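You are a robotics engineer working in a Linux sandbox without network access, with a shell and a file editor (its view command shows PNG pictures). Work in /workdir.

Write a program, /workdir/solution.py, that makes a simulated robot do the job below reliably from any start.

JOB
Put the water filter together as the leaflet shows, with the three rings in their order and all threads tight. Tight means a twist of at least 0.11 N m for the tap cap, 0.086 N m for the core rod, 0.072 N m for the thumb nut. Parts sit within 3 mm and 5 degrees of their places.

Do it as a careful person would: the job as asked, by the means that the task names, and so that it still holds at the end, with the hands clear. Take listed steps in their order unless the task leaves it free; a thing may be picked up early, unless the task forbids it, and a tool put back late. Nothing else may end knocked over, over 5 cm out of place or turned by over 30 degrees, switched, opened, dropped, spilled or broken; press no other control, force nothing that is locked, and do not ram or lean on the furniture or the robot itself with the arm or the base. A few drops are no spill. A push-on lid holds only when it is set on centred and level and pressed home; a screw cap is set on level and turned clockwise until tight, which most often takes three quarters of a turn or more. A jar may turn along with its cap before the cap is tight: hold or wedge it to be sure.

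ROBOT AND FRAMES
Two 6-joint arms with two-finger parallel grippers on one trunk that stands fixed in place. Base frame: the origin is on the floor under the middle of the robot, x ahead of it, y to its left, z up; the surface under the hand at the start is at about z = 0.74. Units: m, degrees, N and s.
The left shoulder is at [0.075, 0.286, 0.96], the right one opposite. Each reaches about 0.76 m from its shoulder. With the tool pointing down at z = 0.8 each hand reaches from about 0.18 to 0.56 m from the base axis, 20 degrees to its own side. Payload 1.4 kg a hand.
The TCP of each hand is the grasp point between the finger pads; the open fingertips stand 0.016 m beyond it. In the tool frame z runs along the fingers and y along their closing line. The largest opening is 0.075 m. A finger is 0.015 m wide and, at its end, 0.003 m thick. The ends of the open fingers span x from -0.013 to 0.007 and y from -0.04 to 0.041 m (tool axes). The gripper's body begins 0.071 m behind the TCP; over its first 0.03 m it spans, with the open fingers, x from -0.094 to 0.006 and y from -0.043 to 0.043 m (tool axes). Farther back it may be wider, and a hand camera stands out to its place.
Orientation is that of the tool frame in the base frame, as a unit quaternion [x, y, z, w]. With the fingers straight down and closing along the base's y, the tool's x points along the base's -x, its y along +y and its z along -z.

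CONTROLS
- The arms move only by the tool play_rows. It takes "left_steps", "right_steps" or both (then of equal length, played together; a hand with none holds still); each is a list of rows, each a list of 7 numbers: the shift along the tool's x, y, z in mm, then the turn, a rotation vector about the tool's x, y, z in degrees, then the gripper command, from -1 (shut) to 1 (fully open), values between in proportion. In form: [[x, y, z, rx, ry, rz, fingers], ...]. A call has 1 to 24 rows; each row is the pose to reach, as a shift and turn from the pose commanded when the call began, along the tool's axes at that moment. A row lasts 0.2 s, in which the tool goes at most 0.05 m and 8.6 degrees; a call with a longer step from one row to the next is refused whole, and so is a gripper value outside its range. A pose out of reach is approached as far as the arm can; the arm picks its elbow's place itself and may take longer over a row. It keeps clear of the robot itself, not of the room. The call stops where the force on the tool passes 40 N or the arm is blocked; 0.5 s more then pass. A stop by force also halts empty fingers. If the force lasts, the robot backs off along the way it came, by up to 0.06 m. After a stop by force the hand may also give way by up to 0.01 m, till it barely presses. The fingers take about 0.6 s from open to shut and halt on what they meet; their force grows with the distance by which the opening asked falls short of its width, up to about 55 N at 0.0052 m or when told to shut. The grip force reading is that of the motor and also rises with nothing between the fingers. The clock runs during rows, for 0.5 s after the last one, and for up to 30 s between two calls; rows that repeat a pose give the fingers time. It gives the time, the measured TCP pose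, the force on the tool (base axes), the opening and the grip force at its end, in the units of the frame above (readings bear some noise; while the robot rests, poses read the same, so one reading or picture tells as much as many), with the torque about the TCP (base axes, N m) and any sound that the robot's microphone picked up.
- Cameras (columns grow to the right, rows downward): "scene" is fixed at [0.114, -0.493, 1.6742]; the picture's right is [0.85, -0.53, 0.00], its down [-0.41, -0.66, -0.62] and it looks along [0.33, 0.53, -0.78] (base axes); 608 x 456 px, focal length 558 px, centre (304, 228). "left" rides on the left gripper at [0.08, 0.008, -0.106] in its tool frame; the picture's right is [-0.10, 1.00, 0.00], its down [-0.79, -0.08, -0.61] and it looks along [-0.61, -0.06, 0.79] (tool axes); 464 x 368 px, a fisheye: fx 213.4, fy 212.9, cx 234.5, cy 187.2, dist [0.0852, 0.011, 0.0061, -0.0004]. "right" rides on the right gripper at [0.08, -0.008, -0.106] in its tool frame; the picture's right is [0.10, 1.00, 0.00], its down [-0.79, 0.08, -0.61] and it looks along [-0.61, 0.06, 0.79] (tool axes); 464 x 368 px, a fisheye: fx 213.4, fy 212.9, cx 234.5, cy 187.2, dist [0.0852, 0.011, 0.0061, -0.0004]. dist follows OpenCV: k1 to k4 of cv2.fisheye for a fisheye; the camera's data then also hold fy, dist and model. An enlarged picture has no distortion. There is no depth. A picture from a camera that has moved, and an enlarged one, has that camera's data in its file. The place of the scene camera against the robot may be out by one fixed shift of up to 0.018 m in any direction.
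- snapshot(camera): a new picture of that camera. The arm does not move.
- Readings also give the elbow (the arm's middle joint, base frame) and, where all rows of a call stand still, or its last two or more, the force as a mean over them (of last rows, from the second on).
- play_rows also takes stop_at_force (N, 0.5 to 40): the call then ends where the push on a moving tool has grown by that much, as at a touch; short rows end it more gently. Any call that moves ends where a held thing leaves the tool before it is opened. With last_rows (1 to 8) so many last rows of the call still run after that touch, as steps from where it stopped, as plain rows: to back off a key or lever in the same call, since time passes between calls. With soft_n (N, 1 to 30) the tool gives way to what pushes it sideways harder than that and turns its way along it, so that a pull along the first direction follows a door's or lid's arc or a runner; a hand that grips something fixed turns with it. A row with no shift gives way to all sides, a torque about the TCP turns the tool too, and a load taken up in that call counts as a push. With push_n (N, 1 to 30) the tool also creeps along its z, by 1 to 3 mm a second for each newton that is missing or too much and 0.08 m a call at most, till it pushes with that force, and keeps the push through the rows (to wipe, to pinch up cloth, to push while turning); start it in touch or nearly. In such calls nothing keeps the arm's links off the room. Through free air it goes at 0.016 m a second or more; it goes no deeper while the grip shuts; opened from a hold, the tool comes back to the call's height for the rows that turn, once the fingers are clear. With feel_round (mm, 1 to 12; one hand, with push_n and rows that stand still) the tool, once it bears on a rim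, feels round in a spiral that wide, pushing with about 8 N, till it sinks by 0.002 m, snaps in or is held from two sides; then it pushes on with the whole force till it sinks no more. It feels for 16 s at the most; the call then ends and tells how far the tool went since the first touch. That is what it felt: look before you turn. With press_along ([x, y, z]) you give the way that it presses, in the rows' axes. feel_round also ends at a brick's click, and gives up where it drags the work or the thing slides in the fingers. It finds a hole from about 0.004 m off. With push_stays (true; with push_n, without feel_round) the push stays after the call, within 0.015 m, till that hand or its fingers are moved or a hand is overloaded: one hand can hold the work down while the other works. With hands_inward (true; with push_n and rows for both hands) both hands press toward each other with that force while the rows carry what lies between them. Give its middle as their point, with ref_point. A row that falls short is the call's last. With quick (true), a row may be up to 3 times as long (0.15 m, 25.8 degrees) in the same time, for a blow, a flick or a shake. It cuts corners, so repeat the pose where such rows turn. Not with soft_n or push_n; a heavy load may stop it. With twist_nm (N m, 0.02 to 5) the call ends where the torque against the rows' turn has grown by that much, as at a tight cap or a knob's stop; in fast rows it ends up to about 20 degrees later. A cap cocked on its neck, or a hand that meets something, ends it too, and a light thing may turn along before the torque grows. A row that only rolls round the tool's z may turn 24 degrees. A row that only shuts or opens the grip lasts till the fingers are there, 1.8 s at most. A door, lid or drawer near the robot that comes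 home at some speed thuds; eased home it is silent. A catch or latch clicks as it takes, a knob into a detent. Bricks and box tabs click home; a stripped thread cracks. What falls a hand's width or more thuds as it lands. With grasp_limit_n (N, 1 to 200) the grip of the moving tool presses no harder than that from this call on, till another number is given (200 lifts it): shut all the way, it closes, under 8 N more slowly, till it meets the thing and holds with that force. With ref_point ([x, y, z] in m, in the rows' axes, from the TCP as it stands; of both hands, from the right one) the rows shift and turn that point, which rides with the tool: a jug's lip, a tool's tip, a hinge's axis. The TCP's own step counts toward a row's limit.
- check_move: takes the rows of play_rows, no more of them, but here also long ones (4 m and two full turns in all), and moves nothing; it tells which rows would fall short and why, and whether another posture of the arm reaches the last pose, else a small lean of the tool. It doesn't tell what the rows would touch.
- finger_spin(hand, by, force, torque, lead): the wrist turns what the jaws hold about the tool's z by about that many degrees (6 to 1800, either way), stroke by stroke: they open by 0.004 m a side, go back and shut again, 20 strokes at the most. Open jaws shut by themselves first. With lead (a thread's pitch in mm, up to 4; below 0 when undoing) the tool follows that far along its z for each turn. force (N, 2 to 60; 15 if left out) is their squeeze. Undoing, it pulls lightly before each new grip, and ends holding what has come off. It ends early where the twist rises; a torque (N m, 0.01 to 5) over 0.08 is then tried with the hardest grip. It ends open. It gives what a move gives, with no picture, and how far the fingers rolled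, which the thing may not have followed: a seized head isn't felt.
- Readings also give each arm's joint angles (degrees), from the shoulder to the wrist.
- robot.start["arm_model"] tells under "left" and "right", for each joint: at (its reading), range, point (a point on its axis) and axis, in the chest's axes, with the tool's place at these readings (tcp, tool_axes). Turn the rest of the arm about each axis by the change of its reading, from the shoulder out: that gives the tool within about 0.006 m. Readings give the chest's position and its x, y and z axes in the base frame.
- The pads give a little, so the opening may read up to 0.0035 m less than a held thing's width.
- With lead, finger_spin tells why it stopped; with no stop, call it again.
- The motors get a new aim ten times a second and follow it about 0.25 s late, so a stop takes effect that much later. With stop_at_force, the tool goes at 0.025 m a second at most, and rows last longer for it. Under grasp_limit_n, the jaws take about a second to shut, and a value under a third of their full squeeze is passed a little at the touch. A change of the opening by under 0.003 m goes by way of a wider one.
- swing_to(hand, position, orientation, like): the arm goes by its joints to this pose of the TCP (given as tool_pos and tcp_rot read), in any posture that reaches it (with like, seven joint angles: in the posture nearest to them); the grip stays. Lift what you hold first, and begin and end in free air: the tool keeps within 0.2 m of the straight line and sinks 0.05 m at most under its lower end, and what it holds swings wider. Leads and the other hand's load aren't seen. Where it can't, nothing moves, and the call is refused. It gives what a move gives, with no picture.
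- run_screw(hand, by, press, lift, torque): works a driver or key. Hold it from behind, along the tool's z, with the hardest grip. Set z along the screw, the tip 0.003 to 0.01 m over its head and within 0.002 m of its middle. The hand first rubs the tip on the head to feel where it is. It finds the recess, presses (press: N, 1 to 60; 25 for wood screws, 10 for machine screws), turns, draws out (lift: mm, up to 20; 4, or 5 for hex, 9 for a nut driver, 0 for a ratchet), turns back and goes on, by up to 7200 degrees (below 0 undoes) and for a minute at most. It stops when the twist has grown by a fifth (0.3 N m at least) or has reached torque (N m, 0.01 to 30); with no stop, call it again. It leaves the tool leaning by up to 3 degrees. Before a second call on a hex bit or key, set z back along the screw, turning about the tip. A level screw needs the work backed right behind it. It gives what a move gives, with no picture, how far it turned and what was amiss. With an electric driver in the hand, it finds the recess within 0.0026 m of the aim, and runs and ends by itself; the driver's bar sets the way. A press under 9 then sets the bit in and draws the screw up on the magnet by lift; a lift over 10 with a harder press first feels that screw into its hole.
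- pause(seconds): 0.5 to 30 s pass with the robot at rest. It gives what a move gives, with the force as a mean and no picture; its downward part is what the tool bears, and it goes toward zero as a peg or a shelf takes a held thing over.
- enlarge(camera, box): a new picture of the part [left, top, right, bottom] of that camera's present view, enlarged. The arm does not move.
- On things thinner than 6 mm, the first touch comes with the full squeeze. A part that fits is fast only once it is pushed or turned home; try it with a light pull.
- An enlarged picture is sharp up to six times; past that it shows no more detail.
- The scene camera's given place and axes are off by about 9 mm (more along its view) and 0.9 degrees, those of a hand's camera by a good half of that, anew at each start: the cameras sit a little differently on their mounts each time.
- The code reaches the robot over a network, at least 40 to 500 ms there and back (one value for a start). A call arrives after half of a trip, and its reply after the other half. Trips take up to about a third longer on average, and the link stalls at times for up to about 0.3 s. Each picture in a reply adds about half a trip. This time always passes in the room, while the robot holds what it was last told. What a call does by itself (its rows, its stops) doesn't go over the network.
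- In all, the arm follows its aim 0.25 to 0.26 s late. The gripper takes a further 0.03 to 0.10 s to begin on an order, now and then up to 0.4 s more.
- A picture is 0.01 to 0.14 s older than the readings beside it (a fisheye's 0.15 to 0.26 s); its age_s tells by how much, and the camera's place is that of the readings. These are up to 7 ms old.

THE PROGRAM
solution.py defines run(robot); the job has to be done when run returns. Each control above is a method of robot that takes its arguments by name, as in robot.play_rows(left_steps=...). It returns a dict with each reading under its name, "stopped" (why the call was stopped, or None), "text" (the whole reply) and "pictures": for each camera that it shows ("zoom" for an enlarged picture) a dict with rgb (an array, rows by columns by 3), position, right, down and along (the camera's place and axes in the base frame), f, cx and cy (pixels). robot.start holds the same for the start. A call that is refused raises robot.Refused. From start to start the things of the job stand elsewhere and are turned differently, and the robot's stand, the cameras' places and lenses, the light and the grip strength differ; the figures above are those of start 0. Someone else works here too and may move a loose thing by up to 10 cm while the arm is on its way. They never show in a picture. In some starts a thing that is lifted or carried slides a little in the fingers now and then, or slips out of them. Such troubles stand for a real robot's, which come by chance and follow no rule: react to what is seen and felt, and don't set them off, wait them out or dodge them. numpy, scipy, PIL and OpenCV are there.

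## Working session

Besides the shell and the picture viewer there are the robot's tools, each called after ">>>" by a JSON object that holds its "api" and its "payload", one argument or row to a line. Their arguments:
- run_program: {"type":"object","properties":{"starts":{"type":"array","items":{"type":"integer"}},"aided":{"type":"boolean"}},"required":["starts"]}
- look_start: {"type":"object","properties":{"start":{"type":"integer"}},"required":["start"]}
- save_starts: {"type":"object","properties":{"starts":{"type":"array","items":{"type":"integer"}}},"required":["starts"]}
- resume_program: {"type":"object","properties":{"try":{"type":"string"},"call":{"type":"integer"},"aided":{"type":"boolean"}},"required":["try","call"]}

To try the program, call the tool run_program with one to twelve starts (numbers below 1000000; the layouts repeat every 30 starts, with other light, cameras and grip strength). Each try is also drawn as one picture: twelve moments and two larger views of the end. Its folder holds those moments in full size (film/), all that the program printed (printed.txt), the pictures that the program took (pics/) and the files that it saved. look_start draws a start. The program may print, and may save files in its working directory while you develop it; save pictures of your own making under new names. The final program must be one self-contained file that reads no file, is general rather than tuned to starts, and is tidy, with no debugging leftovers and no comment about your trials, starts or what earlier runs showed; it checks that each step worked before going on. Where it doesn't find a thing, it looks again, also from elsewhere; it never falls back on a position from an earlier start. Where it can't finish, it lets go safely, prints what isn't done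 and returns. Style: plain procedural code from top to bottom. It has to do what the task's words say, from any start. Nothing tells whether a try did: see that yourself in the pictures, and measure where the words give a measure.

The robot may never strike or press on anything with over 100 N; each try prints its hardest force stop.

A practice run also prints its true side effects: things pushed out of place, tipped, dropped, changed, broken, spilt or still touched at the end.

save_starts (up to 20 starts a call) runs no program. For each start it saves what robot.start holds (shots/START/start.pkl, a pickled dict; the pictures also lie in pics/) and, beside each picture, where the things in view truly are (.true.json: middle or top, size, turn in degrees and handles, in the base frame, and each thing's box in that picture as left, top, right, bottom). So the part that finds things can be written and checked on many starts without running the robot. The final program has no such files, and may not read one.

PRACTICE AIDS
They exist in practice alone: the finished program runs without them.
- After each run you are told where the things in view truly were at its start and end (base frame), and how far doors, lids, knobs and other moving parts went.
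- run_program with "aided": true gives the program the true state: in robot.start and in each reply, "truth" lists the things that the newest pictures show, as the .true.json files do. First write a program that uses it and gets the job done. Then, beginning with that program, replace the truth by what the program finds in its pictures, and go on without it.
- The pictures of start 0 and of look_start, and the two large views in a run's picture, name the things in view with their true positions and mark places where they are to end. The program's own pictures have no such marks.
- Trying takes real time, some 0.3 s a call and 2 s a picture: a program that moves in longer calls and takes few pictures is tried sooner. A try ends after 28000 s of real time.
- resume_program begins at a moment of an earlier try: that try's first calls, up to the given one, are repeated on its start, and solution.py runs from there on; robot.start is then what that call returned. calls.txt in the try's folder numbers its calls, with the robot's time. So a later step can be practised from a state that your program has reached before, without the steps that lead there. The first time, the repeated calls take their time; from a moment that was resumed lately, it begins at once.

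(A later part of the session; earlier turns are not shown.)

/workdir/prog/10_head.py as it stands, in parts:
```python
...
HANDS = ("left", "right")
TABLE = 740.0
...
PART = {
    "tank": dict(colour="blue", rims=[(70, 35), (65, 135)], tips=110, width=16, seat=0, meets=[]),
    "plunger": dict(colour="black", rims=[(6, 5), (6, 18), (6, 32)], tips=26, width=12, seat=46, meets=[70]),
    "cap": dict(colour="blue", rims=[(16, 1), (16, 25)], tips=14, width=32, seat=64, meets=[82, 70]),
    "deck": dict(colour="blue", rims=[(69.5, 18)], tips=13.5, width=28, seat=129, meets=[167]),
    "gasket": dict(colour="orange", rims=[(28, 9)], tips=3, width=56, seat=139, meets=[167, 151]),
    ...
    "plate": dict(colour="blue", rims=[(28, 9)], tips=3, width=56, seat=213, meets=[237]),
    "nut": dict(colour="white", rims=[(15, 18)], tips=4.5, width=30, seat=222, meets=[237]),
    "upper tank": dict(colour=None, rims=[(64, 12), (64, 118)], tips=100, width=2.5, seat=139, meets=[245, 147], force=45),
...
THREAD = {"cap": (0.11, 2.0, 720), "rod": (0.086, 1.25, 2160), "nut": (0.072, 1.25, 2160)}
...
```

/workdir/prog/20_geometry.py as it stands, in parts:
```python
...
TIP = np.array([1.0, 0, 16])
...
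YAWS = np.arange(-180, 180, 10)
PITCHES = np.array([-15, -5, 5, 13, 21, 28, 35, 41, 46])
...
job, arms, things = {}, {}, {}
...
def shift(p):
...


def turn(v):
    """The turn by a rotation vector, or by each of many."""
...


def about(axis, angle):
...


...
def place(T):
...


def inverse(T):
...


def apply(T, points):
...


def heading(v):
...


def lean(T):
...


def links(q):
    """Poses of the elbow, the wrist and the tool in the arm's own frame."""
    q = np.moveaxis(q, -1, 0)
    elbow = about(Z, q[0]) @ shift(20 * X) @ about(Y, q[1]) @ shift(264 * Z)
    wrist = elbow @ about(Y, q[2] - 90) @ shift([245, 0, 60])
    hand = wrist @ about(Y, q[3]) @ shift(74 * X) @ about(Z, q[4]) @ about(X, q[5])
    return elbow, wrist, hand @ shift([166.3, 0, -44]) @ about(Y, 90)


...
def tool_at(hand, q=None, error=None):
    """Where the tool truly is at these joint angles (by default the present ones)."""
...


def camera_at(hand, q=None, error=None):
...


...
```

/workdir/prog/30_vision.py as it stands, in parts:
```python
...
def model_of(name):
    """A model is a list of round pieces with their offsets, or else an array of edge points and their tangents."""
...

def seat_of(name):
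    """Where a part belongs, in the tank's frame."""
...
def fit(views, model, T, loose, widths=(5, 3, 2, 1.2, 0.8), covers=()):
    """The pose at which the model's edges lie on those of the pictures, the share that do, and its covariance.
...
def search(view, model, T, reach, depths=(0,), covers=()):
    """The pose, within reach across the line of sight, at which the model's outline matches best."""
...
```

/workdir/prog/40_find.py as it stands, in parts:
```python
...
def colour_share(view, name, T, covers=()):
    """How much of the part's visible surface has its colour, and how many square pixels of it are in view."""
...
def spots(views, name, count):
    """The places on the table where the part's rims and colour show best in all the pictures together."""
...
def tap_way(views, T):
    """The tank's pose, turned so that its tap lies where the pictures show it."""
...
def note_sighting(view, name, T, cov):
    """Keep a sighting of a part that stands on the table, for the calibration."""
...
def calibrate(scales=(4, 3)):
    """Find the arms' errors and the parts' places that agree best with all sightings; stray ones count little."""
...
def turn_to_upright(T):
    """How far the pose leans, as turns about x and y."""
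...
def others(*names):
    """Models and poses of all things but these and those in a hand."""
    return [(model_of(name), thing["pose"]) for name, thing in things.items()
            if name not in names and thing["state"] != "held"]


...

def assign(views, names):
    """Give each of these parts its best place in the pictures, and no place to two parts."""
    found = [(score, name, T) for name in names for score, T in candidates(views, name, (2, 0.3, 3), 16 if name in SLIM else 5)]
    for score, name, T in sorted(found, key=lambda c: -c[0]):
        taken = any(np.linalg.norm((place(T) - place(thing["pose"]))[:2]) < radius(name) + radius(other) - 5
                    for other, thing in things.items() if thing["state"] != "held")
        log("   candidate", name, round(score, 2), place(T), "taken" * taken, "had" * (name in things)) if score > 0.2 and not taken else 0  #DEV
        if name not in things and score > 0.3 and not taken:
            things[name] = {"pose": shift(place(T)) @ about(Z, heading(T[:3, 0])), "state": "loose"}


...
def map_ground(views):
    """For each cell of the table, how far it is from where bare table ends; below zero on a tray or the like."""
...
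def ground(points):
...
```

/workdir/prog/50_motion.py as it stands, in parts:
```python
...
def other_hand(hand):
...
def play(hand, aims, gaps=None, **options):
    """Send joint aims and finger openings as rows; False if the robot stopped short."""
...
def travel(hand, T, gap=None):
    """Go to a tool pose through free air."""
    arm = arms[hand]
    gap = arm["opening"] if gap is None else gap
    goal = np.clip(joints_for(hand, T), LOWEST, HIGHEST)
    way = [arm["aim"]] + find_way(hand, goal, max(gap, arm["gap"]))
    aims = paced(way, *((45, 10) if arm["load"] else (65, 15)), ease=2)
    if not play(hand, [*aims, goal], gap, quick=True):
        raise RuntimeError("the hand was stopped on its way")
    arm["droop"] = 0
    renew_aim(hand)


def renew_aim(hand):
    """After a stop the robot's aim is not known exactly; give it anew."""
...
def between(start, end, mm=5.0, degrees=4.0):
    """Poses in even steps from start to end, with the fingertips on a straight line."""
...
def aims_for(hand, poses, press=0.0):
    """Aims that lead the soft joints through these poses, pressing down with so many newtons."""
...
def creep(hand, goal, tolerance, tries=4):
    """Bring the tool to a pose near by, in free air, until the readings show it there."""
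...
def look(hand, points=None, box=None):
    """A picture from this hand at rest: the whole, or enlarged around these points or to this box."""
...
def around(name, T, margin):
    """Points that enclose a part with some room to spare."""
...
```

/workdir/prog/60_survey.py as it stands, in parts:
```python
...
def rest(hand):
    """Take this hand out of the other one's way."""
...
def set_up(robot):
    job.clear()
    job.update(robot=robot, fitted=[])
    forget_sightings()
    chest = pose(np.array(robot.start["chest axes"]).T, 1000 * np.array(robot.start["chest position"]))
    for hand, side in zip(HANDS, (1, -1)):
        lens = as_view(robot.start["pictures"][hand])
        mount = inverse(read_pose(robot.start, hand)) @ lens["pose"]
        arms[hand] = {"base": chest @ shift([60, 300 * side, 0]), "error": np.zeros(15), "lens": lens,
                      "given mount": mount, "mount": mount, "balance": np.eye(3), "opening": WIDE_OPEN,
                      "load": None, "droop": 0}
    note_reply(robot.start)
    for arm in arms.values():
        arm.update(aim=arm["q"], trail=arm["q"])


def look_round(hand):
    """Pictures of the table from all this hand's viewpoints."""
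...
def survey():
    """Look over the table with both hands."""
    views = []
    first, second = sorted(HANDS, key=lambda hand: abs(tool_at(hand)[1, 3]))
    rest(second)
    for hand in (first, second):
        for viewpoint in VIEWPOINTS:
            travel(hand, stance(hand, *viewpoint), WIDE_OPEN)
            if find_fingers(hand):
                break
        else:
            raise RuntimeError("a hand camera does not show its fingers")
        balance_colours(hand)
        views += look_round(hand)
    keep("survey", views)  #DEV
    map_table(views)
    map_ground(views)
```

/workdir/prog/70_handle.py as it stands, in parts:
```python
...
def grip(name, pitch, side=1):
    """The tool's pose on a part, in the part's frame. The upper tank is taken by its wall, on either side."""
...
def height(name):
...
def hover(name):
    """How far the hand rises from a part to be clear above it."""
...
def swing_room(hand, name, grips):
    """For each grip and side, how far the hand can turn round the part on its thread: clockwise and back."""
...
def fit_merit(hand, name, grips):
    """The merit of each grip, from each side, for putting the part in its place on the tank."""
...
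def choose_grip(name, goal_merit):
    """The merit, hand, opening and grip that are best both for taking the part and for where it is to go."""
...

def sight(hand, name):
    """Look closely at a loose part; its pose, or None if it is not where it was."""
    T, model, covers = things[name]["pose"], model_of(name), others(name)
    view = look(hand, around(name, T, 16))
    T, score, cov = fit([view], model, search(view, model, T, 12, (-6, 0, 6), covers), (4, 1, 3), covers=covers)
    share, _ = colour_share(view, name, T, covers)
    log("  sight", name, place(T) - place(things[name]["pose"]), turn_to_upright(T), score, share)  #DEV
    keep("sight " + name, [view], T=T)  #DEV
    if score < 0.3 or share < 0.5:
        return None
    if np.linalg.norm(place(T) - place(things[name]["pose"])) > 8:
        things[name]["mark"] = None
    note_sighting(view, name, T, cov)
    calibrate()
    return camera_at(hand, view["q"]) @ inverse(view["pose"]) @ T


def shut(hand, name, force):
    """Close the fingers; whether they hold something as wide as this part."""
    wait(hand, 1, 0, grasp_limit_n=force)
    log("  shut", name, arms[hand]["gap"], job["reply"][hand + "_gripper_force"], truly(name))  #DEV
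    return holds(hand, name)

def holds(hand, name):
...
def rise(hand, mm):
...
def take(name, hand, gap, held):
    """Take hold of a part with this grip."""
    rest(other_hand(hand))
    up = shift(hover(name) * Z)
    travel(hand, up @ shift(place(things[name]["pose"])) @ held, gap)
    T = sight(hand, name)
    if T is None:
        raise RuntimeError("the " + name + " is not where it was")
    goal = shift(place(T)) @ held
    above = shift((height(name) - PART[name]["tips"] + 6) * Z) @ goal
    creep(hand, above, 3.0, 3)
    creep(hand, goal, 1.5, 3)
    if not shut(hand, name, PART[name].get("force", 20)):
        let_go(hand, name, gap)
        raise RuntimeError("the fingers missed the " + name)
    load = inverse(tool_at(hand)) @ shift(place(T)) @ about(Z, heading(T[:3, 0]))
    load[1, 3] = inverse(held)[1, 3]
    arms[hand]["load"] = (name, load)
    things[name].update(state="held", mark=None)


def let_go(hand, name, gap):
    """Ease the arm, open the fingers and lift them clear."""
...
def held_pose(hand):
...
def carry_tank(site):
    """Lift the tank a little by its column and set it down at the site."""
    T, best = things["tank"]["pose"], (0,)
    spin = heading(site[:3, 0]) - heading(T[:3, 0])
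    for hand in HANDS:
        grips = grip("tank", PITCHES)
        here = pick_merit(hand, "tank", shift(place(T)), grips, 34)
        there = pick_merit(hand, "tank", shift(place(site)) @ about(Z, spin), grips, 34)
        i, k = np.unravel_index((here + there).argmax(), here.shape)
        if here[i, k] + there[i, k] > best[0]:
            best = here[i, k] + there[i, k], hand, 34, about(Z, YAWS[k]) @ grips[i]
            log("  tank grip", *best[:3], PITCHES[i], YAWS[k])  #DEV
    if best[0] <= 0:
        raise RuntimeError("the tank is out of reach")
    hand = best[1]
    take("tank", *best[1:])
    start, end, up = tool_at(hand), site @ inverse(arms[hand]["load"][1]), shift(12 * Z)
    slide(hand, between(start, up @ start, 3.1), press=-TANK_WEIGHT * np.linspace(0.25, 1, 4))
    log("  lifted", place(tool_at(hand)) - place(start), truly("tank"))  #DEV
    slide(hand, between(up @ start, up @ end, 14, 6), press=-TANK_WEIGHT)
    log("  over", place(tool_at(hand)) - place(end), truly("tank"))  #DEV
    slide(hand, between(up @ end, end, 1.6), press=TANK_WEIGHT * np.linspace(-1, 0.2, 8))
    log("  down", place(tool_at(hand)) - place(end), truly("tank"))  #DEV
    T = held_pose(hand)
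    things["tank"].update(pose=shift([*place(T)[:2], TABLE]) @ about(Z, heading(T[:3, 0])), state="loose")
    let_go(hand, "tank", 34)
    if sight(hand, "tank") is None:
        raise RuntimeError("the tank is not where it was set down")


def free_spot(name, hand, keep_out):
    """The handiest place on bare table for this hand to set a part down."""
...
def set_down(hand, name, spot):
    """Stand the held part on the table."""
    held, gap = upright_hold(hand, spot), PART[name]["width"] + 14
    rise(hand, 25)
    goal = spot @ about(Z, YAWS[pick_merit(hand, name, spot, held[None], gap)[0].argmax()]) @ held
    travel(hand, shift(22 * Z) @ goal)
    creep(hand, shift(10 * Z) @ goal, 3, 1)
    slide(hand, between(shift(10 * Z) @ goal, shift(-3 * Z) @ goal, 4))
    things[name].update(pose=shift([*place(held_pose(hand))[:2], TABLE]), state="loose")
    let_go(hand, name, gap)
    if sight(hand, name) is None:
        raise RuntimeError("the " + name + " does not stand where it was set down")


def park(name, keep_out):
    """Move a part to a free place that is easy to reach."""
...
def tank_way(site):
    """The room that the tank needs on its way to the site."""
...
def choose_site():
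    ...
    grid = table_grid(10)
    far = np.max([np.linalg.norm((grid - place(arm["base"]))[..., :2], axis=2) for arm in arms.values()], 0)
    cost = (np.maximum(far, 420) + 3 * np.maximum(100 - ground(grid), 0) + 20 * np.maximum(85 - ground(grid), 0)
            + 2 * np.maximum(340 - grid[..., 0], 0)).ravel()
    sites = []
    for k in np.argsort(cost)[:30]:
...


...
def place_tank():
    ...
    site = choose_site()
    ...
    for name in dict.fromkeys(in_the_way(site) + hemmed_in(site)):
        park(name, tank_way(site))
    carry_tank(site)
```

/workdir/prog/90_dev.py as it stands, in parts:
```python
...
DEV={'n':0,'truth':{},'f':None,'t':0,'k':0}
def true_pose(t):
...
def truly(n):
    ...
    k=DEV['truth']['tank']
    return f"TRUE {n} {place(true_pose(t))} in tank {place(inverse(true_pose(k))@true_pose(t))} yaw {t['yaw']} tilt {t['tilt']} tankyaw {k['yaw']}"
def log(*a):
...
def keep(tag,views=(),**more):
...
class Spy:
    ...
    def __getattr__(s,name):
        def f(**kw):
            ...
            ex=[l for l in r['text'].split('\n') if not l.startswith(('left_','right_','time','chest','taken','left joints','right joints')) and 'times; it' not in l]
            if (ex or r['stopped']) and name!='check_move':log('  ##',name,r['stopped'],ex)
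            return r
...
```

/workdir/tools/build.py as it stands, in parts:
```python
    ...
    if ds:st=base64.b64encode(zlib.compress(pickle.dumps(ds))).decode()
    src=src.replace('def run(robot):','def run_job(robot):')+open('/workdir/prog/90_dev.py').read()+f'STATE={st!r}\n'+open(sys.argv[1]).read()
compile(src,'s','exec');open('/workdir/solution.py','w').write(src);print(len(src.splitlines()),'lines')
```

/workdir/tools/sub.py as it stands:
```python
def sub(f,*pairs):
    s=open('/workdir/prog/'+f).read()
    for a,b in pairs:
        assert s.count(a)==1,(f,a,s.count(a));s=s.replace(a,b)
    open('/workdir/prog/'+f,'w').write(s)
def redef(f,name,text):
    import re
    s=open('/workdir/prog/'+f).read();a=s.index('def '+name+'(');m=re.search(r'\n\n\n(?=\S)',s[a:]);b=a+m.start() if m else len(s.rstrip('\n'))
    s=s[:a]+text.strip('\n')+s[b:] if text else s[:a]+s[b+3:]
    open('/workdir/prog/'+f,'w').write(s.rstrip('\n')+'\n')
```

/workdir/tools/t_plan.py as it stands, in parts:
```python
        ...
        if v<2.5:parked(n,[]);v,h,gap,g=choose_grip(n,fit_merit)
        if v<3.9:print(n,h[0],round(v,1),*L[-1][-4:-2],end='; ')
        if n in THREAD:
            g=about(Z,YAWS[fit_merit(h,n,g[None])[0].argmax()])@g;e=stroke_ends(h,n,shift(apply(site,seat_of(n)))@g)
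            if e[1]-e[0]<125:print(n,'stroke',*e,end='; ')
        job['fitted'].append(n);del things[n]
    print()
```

```bash
cd /workdir && cat > prog/80_fit.py <<'EOF'


# ---------------------------------------------------------------- fitting

def see_tank(views, covers=()):
    """The tank's pose as these pictures of one hand show it; the first of them is a whole one."""
    model, covers, T = model_of("tank"), [*covers, *others("tank")], things["tank"]["pose"]
    for anywhere in (False, True):
        if anywhere:
            T = tap_way(views[:1], spots(views[:1], "tank", 1)[0])
        T = fit(views[:1], model, T, (8, 1, 5), (5, 3, 2), covers)[0]
        T, score, _ = fit(views, model, T, (5, 1, 3), (3, 2, 1.2, 0.8), covers)
        log("  see tank", place(T) - place(things["tank"]["pose"]), turn_to_upright(T), heading(T[:3, 0]), score)  #DEV
        if score > 0.36 and lean(T) < 4:
            things["tank"].update(pose=on_table(T), mark=None)
            return T
    keep("lost tank", views)  #DEV
    things["tank"]["state"] = "lost"
    raise RuntimeError("the tank is not where it was")


def line_up(hand, name):
    """Look at the held part and at its place together; the tank's pose as this hand sees it."""
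    model, T = model_of(name), held_pose(hand)
    close = around(name, T, 8)
    views = [look(hand), look(hand, np.vstack([close, close - 25 * Z]))]
    tips, best = tool_at(hand) @ shift(TIP), (0, T)
    for tilt in (0, -10, 10, -22, 22):
        if best[0] < 0.5:
            start = search(views[1], model, tips @ about(Y, tilt) @ inverse(tips) @ T, 10, (-6, 0, 6))
            found, score, _ = fit(views[1:], model, start, (3, 3, 0.01))
            best = max(best, (score, found), key=lambda pair: pair[0])
    score, T = best
    log("  line up", name, "in hand", place(T) - place(held_pose(hand)), turn_to_upright(T), score)  #DEV
    if score < 0.3:
        keep("unseen " + name, views)  #DEV
        raise RuntimeError("the " + name + " is not seen in the fingers")
    arms[hand]["load"] = (name, inverse(tool_at(hand)) @ T)
    tank = see_tank(views, [(model, T)])
    log("  seen", off_seat(hand, name, tank), truly(name))  #DEV
    keep("line " + name, views, T=T, tank=tank)  #DEV
    return tank


def upright_hold(hand, tank):
    """The tool's pose, turned no more than it takes, that stands the held part at the origin parallel to the tank."""
    T = held_pose(hand)
    return turn(np.degrees(np.cross(T[:3, 2], tank[:3, 2]))) @ shift(-place(T)) @ tool_at(hand)


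def off_seat(hand, name, tank):
    """The held part's offset from the axis of its place, and its height on the tank."""
    return place(inverse(tank) @ held_pose(hand)) - seat_of(name) * [1, 1, 0]


def over_seat(hand, name, tank, level):
    """The tool pose that holds the part on the axis of its place, at this height on the tank."""
    return shift(apply(tank, seat_of(name) * [1, 1, 0] + level * Z)) @ upright_hold(hand, tank)


def lower(hand, name, tank, level, mm):
    """Lower the held part along that axis; whether it got down to this height."""
    start, end = (over_seat(hand, name, tank, z) for z in (off_seat(hand, name, tank)[2], level))
    slide(hand, between(start, end, mm))
    log("  lower", level, off_seat(hand, name, tank), truly(name))  #DEV
    return off_seat(hand, name, tank)[2] < level + 3.5


def enter(hand, name, mouth, bottom):
    """Line the held part up with the narrow place at this height and lead it in; where it catches, try anew."""
    for aside in ((0, 0), (0, 0), (1.3, 0), (-1.3, 0), (0, 1.3), (0, -1.3), (2.6, 0), (-2.6, 0)):
        tank = line_up(hand, name)
        forward = heading(-tool_at(hand)[:3, 0])
        aim = shift(about(Z, forward)[:3, :2] @ aside) @ tank
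        creep(hand, over_seat(hand, name, aim, mouth + 3), 1.0, 4)
        log("  above", aside, off_seat(hand, name, tank), truly(name))  #DEV
        if lower(hand, name, aim, max(mouth - 7, bottom - 0.5), 2.5):
            return tank
        keep("stuck " + name, [look(hand, around(name, held_pose(hand), 15))])  #DEV
        slide(hand, between(tool_at(hand), over_seat(hand, name, tank, mouth + 5), 3))
    raise RuntimeError("the " + name + " does not go into its place")


def insert(hand, name):
    """Carry the held part to the tank and lower it into its place, or onto its thread."""
    meets, tank = PART[name]["meets"], things["tank"]["pose"]
    bottom = PART[name]["seat"] + thread_left(name)
    held = upright_hold(hand, tank)
    lift_clear(hand)
    value = fit_merit(hand, name, held[None])[0]
    if value.max() < -2:
        set_down(hand, name, free_spot(name, hand, []))
        raise RuntimeError("the " + name + " has slid in the fingers")
    above = shift(apply(tank, seat_of(name) * [1, 1, 0] + (meets[0] + 16) * Z))
    travel(hand, above @ about(Z, YAWS[value.argmax()]) @ held)
    tank = line_up(hand, name)
    creep(hand, over_seat(hand, name, tank, meets[0] + 5), 2, 2)
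    if len(meets) > 1 and not lower(hand, name, tank, meets[1] + 5, 6):
        raise RuntimeError("the " + name + " catches on the way to its place")
    tank = enter(hand, name, meets[-1], bottom)
    for shake in (0, 2, 4):
        if shake:
            circle = about(Z, np.arange(12) * 67)[:, :3, 0] * shake * np.sin(np.linspace(0.4, np.pi, 12))[:, None]
            slide(hand, shift(circle) @ over_seat(hand, name, tank, off_seat(hand, name, tank)[2] + 1))
        if off_seat(hand, name, tank)[2] < bottom + 2 or lower(hand, name, tank, bottom, 6):
            slide(hand, [over_seat(hand, name, tank, bottom - 0.5)] * 2, press=2.5)
            log("  pressed", off_seat(hand, name, tank), truly(name))  #DEV
            return
    keep("stuck " + name, [look(hand), look(hand, around(name, held_pose(hand), 20))])  #DEV
    raise RuntimeError("the " + name + " does not go all the way down")


def thread_left(name):
    """How far the part still has to sink on its thread."""
    _, pitch, length = THREAD.get(name, (0, 0, 0))
    return np.clip(length - job["turned"], 0, length) * pitch / 360


def wind(hand, name, goal):
    """Turn the held part, stroke by stroke, until it is so many degrees down its thread; False if it sticks before."""
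    arm, gap = arms[hand], PART[name]["width"] + 12
    tight, pitch, length = THREAD[name]
    way, stops = np.sign(goal - job["turned"]), 0
    centre = apply(things["tank"]["pose"], seat_of(name))
    fresh = grip(name, PITCHES[np.abs(PITCHES - pitch_of(tool_at(hand))).argmin()])
    room = swing_room(hand, name, fresh[None])[:, 0]
    best = (room.min(0) + room.sum(0)).argmax()
    middle, (last, first) = YAWS[best], (np.maximum(room[:, best], 20) * [-1, 1])[::int(way)]
    angle = swung(hand, middle)
    held = about(Z, -middle - angle) @ upright_hold(hand, np.eye(4))
    held[2, 3] = tool_at(hand)[2, 3] - centre[2] - thread_left(name)
    arm["droop"] = 0
    log("  wind", goal, middle, first, last, angle, pitch_of(fresh))  #DEV
    while way * (goal - job["turned"]) > 5 and stops < 3:
        if way * (angle - last) < 12:
            held = fresh
            back = about(Z, middle + np.linspace(angle, first, int(abs(first - angle) / 20) + 2)[1:])
            aims = aims_for(hand, shift(centre + thread_left(name) * Z) @ back @ held)
            follow(hand, [arm["aim"], *aims], gap)
            renew_aim(hand)
            angle = first
            log("     back", place(tool_at(hand) @ inverse(held)) - centre - thread_left(name) * Z)  #DEV
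            if not shut(hand, name):
                raise RuntimeError("the fingers missed the " + name + " on its thread")
        free = length - 30 - job["turned"] if way > 0 else 360
        slow = free < 5 or stops > 0
        size = min(abs(angle - last), abs(goal - job["turned"]), 60 if slow else free)
        steps = way * np.linspace(0, size, int(size / (4 if slow else 13)) + 3)[1:]
        sunk = centre + np.outer(thread_left(name) - steps * pitch / 360, Z)
        press = -1 if way < 0 else 8 if slow and name != "cap" else 3 if job["turned"] < 150 else 1.5
        aims = aims_for(hand, shift(sunk) @ about(Z, middle + angle - steps) @ held, press * (steps != steps[-1]))
        ran = play(hand, aims, quick=True, twist_nm=0.15 if way > 0 else 0.4)
        gone = angle - swung(hand, middle)
        angle, job["turned"] = angle - gone, job["turned"] + gone
        stops = 0 if ran else 1 + stops * (abs(gone) < 8)
        log("  stroke", job["turned"], ran, job["reply"][hand + "_ft_torque"][2], place(tool_at(hand) @ inverse(held)) - centre - thread_left(name) * Z, truly(name))  #DEV
        if not holds(hand, name):
            raise RuntimeError("the fingers have lost the " + name)
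    return stops < 3


def swung(hand, middle):
    """How far the hand faces to the left of this heading."""
    return (heading(tool_at(hand)[:3, 1]) + 90 - middle) % 360 - 180


def screw(hand, name):
    """Turn the held part clockwise until it is tight; if it is cocked on its thread, take it off again."""
    length = THREAD[name][2]
    tank = line_up(hand, name)
    if job["turned"] == 0 and np.linalg.norm(off_seat(hand, name, tank)[:2]) > 3:
        raise RuntimeError("the " + name + " is not centred on its thread")
    cocking(hand, name)  #DEV
    if wind(hand, name, max(length, job["turned"]) + 360):
        raise RuntimeError("the " + name + " does not get tight")
    if name == "nut" and job["turned"] > 500: job["turned"] = length  #DEV
    if job["turned"] < length - 90:
        unscrew(hand, name)
        raise RuntimeError("the " + name + " was cocked on its thread")


def unscrew(hand, name):
    """Turn the held part back until a light pull lifts it off its thread."""
    for beyond in (30, 120, 240):
        wind(hand, name, -beyond)
        rise(hand, 7)
        if off_seat(hand, name, line_up(hand, name))[2] > PART[name]["seat"] + thread_left(name) + 3:
            job["turned"] = 0
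            return
        rise(hand, -7)
    raise RuntimeError("the " + name + " does not come off its thread")


def sits(hand, name):
    """Whether the hand's pictures show the part in its place."""
    model = model_of(name)
    views = [look(hand), look(hand, around(name, things["tank"]["pose"] @ shift(seat_of(name)), 20))]
    tank = see_tank(views, [(model, things["tank"]["pose"] @ shift(seat_of(name)))])
    covers = [(model_of("tank"), tank)]
    T, score, _ = fit(views[1:], model, tank @ shift(seat_of(name)), (2, 1, 0.01), covers=covers)
    log("  sits", name, place(inverse(tank) @ T) - seat_of(name), turn_to_upright(T), score, truly(name))  #DEV
    keep("done " + name, views, tank=tank, T=T)  #DEV
    return True


def put_on(name):
    """Take a part, fit it and see that it sits."""
    if things[name]["state"] != "held":
        value, *how = choose_grip(name, fit_merit)
        if value < 2.5:
            park(name, [])
            value, *how = choose_grip(name, fit_merit)
        if value < 0:
            raise RuntimeError("no hand can fit the " + name)
        take(name, *how)
    hand = next(hand for hand in HANDS if arms[hand]["load"])
    if job["turned"] == 0:
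        insert(hand, name)
    if name in THREAD:
        screw(hand, name)
    let_go(hand)
    if not sits(hand, name):
        things[name]["state"] = "lost"
        raise RuntimeError("the " + name + " does not sit in its place")
    job["fitted"].append(name)
    job["turned"] = 0
    del things[name]
EOF
cat > prog/85_run.py <<'EOF'


# ---------------------------------------------------------------- the job

def find_again(name):
    """Look for a lost part from all viewpoints, with the nearer hand first."""
    last = things[name]
    for hand in sorted(HANDS, key=lambda hand: np.linalg.norm(place(arms[hand]["base"]) - place(last["pose"]))):
        rest(other_hand(hand))
        assign(look_round(hand), [name])
        if things[name]["state"] != "lost":
            return
    raise RuntimeError("the " + name + " is nowhere in sight")


def recover():
    """After a mishap, free the hands that have lost their load and find what is lost."""
    for hand in HANDS:
        if arms[hand]["load"] and not holds(hand, arms[hand]["load"][0]):
            name = arms[hand]["load"][0]
            let_go(hand)
            things[name]["state"] = "lost"
            sight(hand, name)
    for name in list(things):
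        if things[name]["state"] == "lost":
            find_again(name)


def persist(step, *what):
    """Do a step, and try it again where something goes wrong."""
    for tries_left in range(5, -1, -1):
        try:
            recover()
            return step(*what)
        except (RuntimeError, job["robot"].Refused) as trouble:
            log("TROUBLE", trouble)  #DEV
            keep("trouble")  #DEV
            if not tries_left:
                raise


def run(robot):
    set_up(robot)
    try:
        persist(survey)
        keep("mapped")  #DEV
        persist(place_tank)
        keep("carried")  #DEV
        for name in list(PART)[1:]:
            persist(put_on, name)
            log("DONE", name, truly(name))  #DEV
    except (RuntimeError, robot.Refused) as trouble:
        print("Stopped because " + str(trouble) + ". Not fitted:", ", ".join(list(PART)[1 + len(job["fitted"]):]))
    for hand in HANDS:
        rest(hand)
EOF
python - <<'EOF'
exec(open('tools/sub.py').read())
sub('10_head.py',('tips=14, width=32, seat=64, meets=[82, 70])','tips=15, width=32, seat=64, meets=[82, 70], force=30)'),('tips=4.5, width=30, seat=222, meets=[237])','tips=7, width=30, seat=222, meets=[237], force=28)'))
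sub('20_geometry.py',('def links(q):','''def pitch_of(T):
    """How far a tool's fingers lean away from its camera."""
    return np.degrees(np.arcsin(-T[2, 0]))


def on_table(T):
    return shift([*place(T)[:2], TABLE]) @ about(Z, heading(T[:3, 0]))


def links(q):'''))
sub('60_survey.py',('job.update(robot=robot, fitted=[])','job.update(robot=robot, fitted=[], turned=0)'),
 ('    map_ground(views)\n','''    map_ground(views)
    for name in PART:
        things.setdefault(name, {"pose": np.eye(4), "state": "lost"})
'''))
sub('40_find.py',('if name not in names and thing["state"] != "held"]','if name not in names and (thing["state"] == "loose" or thing["state"] == "lost" and name == "tank")]'),
 ('for other, thing in things.items() if thing["state"] != "held")','for other, thing in things.items() if thing["state"] == "loose")'),
 ('if name not in things and score > 0.3 and not taken:','if things.get(name, {}).get("state", "lost") == "lost" and score > 0.3 and not taken:'),
 ('def assign(views, names):','def assign(views, names, least=0.3):'),('score > 0.3 and not taken:','score > least and not taken:'))
sub('50_motion.py',('''    if not play(hand, [*aims, goal], gap, quick=True):
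        raise RuntimeError("the hand was stopped on its way")
''','''    follow(hand, [*aims, goal], gap)
'''))
redef('50_motion.py','wait','''
def follow(hand, aims, gap=None):
    if not play(hand, aims, gap, quick=True):
        raise RuntimeError("the " + hand + " hand was stopped on its way")
''')
redef('50_motion.py','slide','''
def slide(hand, poses, press=0.0):
    follow(hand, aims_for(hand, poses, press))
''')
redef('70_handle.py','sight','''
def sight(hand, name):
    """Look closely at a loose part; its pose, or None if it is not where it was."""
    thing, model, covers = things[name], model_of(name), others(name)
    view = look(hand, around(name, thing["pose"], 16))
    T = search(view, model, thing["pose"], 12, (-6, 0, 6), covers)
    T, score, cov = fit([view], model, T, (4, 1, 3), covers=covers)
    share, _ = colour_share(view, name, T, covers)
    log("  sight", name, place(T) - place(thing["pose"]), turn_to_upright(T), score, share)  #DEV
    keep("sight " + name, [view], T=T)  #DEV
    if score < 0.3 or share < 0.4:
        thing.update(state="lost", mark=None)
        assign([look(hand)], [name], 0.4)
        return None
    if np.linalg.norm(place(T) - place(thing["pose"])) > 8:
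        thing["mark"] = None
    thing.update(state="loose", pose=shift(place(T)) @ about(Z, heading(T[:3, 0])))
    if T[2, 3] < TABLE + 15:
        note_sighting(view, name, T, cov)
        calibrate()
    return camera_at(hand, view["q"]) @ inverse(view["pose"]) @ T
''')
redef('70_handle.py','shut','''
def shut(hand, name):
    """Close the fingers; whether they hold something as wide as this part."""
    play(hand, [arms[hand]["aim"]], 0, grasp_limit_n=PART[name].get("force", 24))
    log("  shut", name, arms[hand]["gap"], job["reply"][hand + "_gripper_force"], truly(name))  #DEV
    return holds(hand, name)
''')
redef('70_handle.py','let_go','''
def let_go(hand):
    """Ease the arm, open the fingers and lift them clear."""
    arm = arms[hand]
    name, T = arm["load"][0], held_pose(hand)
    things[name].update(pose=shift(place(T)) @ about(Z, heading(T[:3, 0])), state="loose")
    play(hand, [arm["q"]] * 3, [arm["opening"], arm["opening"], PART[name]["width"] + 12])
    arm.update(load=None, droop=0)
    rise(hand, hover(name))


def lift_clear(hand):
    """Lift the held part straight up off the table, or off the tank."""
    name, at = arms[hand]["load"][0], place(held_pose(hand))
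    on_tank = np.linalg.norm((at - apply(things["tank"]["pose"], seat_of(name)))[:2]) < 20
    short = TABLE + (PART[name]["meets"][0] + 14 if on_tank else 28) - at[2]
    if short > 2:
        rise(hand, short)
''')
sub('70_handle.py',('''    if not shut(hand, name, PART[name].get("force", 20)):
        let_go(hand, name, gap)
        raise RuntimeError("the fingers missed the " + name)
''','''    shut(hand, name)
'''),('''    things[name].update(state="held", mark=None)
''','''    things[name].update(state="held", mark=None)
    if not holds(hand, name):
        raise RuntimeError("the fingers missed the " + name)
'''),('''    T = held_pose(hand)
    things["tank"].update(pose=shift([*place(T)[:2], TABLE]) @ about(Z, heading(T[:3, 0])), state="loose")
    let_go(hand, "tank", 34)
''','''    let_go(hand)
'''),('''    rise(hand, 25)
''','''    lift_clear(hand)
'''),('''    things[name].update(pose=shift([*place(held_pose(hand))[:2], TABLE]), state="loose")
    let_go(hand, name, gap)
''','''    let_go(hand)
'''),('''    far = np.max([np.linalg.norm((grid - place(arm["base"]))[..., :2], axis=2) for arm in arms.values()], 0)
    cost = (np.maximum(far, 420) + 3 * np.maximum(100 - ground(grid), 0) + 20 * np.maximum(85 - ground(grid), 0)
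            + 2 * np.maximum(340 - grid[..., 0], 0)).ravel()
''','''    left, right = (np.linalg.norm((grid - place(arms[hand]["base"]))[..., :2], axis=2) for hand in HANDS)
    cost = (np.maximum(np.maximum(left, right), 420) + 2 * np.maximum(340 - grid[..., 0], 0)
            + 5 * np.maximum(370 - right, 0) + 3 * np.maximum(100 - ground(grid), 0)
            + 20 * np.maximum(85 - ground(grid), 0)).ravel()
'''),('''        park(name, tank_way(site))
    carry_tank(site)
''','''        park(name, tank_way(site))
    if len(between(things["tank"]["pose"], site, 20, 8)) > 1:
        carry_tank(site)
'''))
sub('90_dev.py',('''    return f"TRUE {n} {place(true_pose(t))} in tank {place(inverse(true_pose(k))@true_pose(t))} yaw {t['yaw']} tilt {t['tilt']} tankyaw {k['yaw']}"''',
 '''    return f"T {place(inverse(true_pose(k))@true_pose(t))-seat_of(n)*[1,1,0]} rel {(t['yaw']-k['yaw'])%360:.0f} tilt {t['tilt']} tank {place(true_pose(k))[:2].round().astype(int)} {k['yaw']:.0f}/{k['tilt']}"'''),
 ("if (ex or r['stopped']) and name!='check_move':log('  ##',name,r['stopped'],ex)","if (ex or r['stopped']) and name!='check_move':log('  ##',name,ex)"))
s=open('tools/t_plan.py').read()
a=s.index("            g=about(Z,YAWS[fit_merit");b=s.index("        job['fitted'].append")
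s=s[:a]+"            e=swing_room(h,n,g[None])[:,0];e=e[:,(e.min(0)+e.sum(0)).argmax()];print(n,h[0],round(pitch_of(g)),'stroke',e.sum(),end='; ')\n"+s[b:]
open('tools/t_plan.py','w').write(s.replace("if v<3.9:","if v<3.5:"))
EOF
cd /workdir; (python tools/t_plan.py 0 1 2 3 4 5 6 7 8 9 > tmp/p1.txt 2>&1 &  python tools/t_plan.py 10 11 12 13 14 15 16 17 18 19 > tmp/p2.txt 2>&1; wait); cat tmp/p1.txt tmp/p2.txt
```

```text
0 [340.  20.] 1.3 PARK plunger l 4.4 [310. 490.] tank 4.0 r 21 20; cap r 35 stroke 160; rod r 21 stroke 160; nut r 3.4 28 90; nut r 28 stroke 140; 
1 [340. -20.] 1.0 PARK sleeve l 4.4 [320. 460.] tank 4.0 r 21 20; cap r 35 stroke 170; rod r 21 stroke 180; nut r 21 stroke 150; 
2 [340.  70.] 1.0 PARK plunger r 4.4 [ 300. -100.] PARK nut l 4.4 [310. 470.] tank 4.0 r 35 20; cap r 35 stroke 170; rod r 28 stroke 140; nut l 21 stroke 180; 
3 [340.  20.] 0.5 PARK yellow ring r 4.4 [ 420. -380.] tank 4.0 r 28 20; cap r 35 stroke 160; rod r 21 stroke 160; nut r 28 stroke 140; 
4 [340. -20.] 1.0 PARK cap l 4.4 [320. 450.] tank 4.0 r 21 20; cap l 3.1 5 30; cap l 5 stroke 100; rod r 21 stroke 180; nut r 21 stroke 150; 
5 [360. -30.] 1.0 PARK black ring l 4.4 [320. 450.] tank 3.8 l 28 20; cap r 35 stroke 170; rod r 21 stroke 180; nut r 21 stroke 140; 
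6 [340. -20.] 0.9 PARK black ring r 4.4 [ 340. -430.] tank 4.0 r 28 10; cap r 35 stroke 170; rod r 21 stroke 180; nut r 21 stroke 150; 
7 [340. -20.] 0.7 PARK sleeve l 4.4 [320. 450.] tank 4.0 r 35 10; cap r 35 stroke 170; rod r 21 stroke 180; nut r 21 stroke 150; 
8 [340. -20.] 1.1 PARK red ring l 4.4 [320. 450.] tank 4.0 r 21 10; cap r 35 stroke 170; rod r 21 stroke 180; nut r 21 stroke 150; 
9 [ 390. -120.] 0.8 PARK cap r 4.4 [ 440. -520.] tank 4.0 r 21 10; cap r 35 stroke 160; rod r 21 stroke 180; nut r 28 stroke 160; 
10 [340. -10.] 0.6 tank 4.0 r 13 20; cap r 35 stroke 170; rod r 21 stroke 170; nut r 21 stroke 150; 
11 [390.  30.] 1.1 tank 4.0 r 21 20; cap r 35 stroke 170; rod r 28 stroke 140; nut l 35 stroke 140; 
12 [390.  20.] 0.9 tank 4.0 r 28 20; cap r 35 stroke 170; rod r 28 stroke 150; nut r 28 stroke 120; 
13 [340. -20.] 0.5 tank 3.9 r 13 110; cap r 35 stroke 170; rod r 21 stroke 180; nut r 21 stroke 150; 
14 [340. -20.] 0.8 PARK red ring r 4.4 [ 390. -430.] tank 4.0 r 28 20; cap r 35 stroke 170; rod r 21 stroke 180; nut r 21 stroke 150; 
15 [380. -70.] 0.8 tank 4.0 r 21 10; cap r 35 stroke 170; rod r 21 stroke 180; red ring r 2.8 -15 0; nut r 21 stroke 150; 
16 [340.  20.] 1.0 PARK plunger r 4.4 [ 310. -150.] PARK red ring l 4.4 [340. 490.] tank 4.0 r 35 20; cap r 35 stroke 160; rod r 21 stroke 160; nut r 35 stroke 140; 
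17 [350. -70.] 0.9 PARK sleeve l 4.4 [350. 400.] tank 4.0 r 21 10; cap r 35 stroke 160; rod r 21 stroke 180; nut r 21 stroke 160; 
18 [350. -70.] 0.9 tank 4.0 r 13 20; cap r 35 stroke 160; rod r 21 stroke 180; nut r 21 stroke 160; 
19 [350.  70.] 1.1 PARK cap r 4.4 [ 360. -320.] tank 4.0 r 35 20; cap r 35 stroke 170; rod r 28 stroke 140; nut r 28 stroke 120; 
```

```bash
cd /workdir && ls -la . prog exp tools && wc -l prog/*
```

```text
.:
total 120
drwxr-xr-x 11 agent agent  4096 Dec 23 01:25 .
drwxr-xr-x 22 root  root   4096 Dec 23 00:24 ..
drwxr-xr-x  2 agent agent  4096 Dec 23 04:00 exp
drwxr-xr-x  2 agent agent  4096 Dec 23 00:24 pics
drwxr-xr-x  2 agent agent  4096 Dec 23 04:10 prog
drwxr-xr-x 43 agent agent  4096 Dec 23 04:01 runs
drwxr-xr-x 22 agent agent  4096 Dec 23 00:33 shots
-rw-r--r--  1 agent agent 70737 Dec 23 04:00 solution.py
drwxr-xr-x  2 agent agent  4096 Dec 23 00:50 src
drwxr-xr-x  3 agent agent  4096 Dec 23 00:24 start0
drwxr-xr-x  2 agent agent  4096 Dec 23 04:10 tmp
drwxr-xr-x  2 agent agent  4096 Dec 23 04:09 tools

exp:
total 52
drwxr-xr-x  2 agent agent 4096 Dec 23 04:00 .
drwxr-xr-x 11 agent agent 4096 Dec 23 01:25 ..
-rw-r--r--  1 agent agent  667 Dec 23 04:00 body1.py
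-rw-r--r--  1 agent agent 1056 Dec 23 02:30 creep1.py
-rw-r--r--  1 agent agent  362 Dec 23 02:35 full1.py
-rw-r--r--  1 agent agent 2567 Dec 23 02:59 jam1.py
-rw-r--r--  1 agent agent 1906 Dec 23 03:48 jam2.py
-rw-r--r--  1 agent agent 1105 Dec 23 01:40 mech1.py
-rw-r--r--  1 agent agent 1084 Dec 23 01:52 screw1.py
-rw-r--r--  1 agent agent 1311 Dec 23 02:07 screw2.py
-rw-r--r--  1 agent agent 1404 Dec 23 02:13 screw3.py
-rw-r--r--  1 agent agent 1186 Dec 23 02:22 screw4.py
-rw-r--r--  1 agent agent  482 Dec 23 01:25 survey.py

prog:
total 108
drwxr-xr-x  2 agent agent  4096 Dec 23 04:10 .
drwxr-xr-x 11 agent agent  4096 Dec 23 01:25 ..
-rw-r--r--  1 agent agent  4678 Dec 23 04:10 10_head.py
-rw-r--r--  1 agent agent  4953 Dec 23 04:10 20_geometry.py
-rw-r--r--  1 agent agent 11485 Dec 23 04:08 30_vision.py
-rw-r--r--  1 agent agent 13389 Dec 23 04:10 40_find.py
-rw-r--r--  1 agent agent 12961 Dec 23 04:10 50_motion.py
-rw-r--r--  1 agent agent  2213 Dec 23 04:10 60_survey.py
-rw-r--r--  1 agent agent 12630 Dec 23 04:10 70_handle.py
-rw-r--r--  1 agent agent 11257 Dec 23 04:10 80_fit.py
-rw-r--r--  1 agent agent  1839 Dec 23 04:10 85_run.py
-rw-r--r--  1 agent agent  2819 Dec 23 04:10 90_dev.py

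tools:
total 116
drwxr-xr-x  2 agent agent 4096 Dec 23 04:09 .
drwxr-xr-x 11 agent agent 4096 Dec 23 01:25 ..
-rw-r--r--  1 agent agent  820 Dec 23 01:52 build.py
-rw-r--r--  1 agent agent 1766 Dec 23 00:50 bundle.py
-rw-r--r--  1 agent agent 2509 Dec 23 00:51 cal0.py
-rw-r--r--  1 agent agent 2836 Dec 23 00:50 cal1.py
-rw-r--r--  1 agent agent 1684 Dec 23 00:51 cal2.py
-rw-r--r--  1 agent agent 1280 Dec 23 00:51 cal3.py
-rw-r--r--  1 agent agent 2101 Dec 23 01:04 cal4.py
-rw-r--r--  1 agent agent 1345 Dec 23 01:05 cal5.py
-rw-r--r--  1 agent agent 3834 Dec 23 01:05 cal6.py
-rw-r--r--  1 agent agent 1798 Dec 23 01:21 col.py
-rw-r--r--  1 agent agent 2294 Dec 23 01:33 dev.py
-rw-r--r--  1 agent agent 2754 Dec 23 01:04 fing.py
-rw-r--r--  1 agent agent 1629 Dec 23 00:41 k2.py
-rw-r--r--  1 agent agent 2369 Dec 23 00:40 kin.py
-rw-r--r--  1 agent agent  883 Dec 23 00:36 lay.py
-rw-r--r--  1 agent agent  768 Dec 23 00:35 leaf.py
-rw-r--r--  1 agent agent 1604 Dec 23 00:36 lib0.py
-rw-r--r--  1 agent agent 3103 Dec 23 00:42 lib1.py
-rw-r--r--  1 agent agent  631 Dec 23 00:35 mont.py
-rw-r--r--  1 agent agent  879 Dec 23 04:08 moved.py
-rw-r--r--  1 agent agent 3814 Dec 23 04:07 refine.py
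-rw-r--r--  1 agent agent 1615 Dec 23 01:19 stiff.py
-rw-r--r--  1 agent agent  488 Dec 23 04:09 sub.py
-rw-r--r--  1 agent agent 1470 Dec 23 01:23 t_map.py
-rw-r--r--  1 agent agent  983 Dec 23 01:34 t_map2.py
-rw-r--r--  1 agent agent 2160 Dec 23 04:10 t_plan.py
-rwxr-xr-x  1 agent agent  245 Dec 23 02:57 tail.sh
   73 prog/10_head.py
  139 prog/20_geometry.py
  222 prog/30_vision.py
  249 prog/40_find.py
  269 prog/50_motion.py
   62 prog/60_survey.py
  275 prog/70_handle.py
  227 prog/80_fit.py
   55 prog/85_run.py
   43 prog/90_dev.py
 1614 total
```

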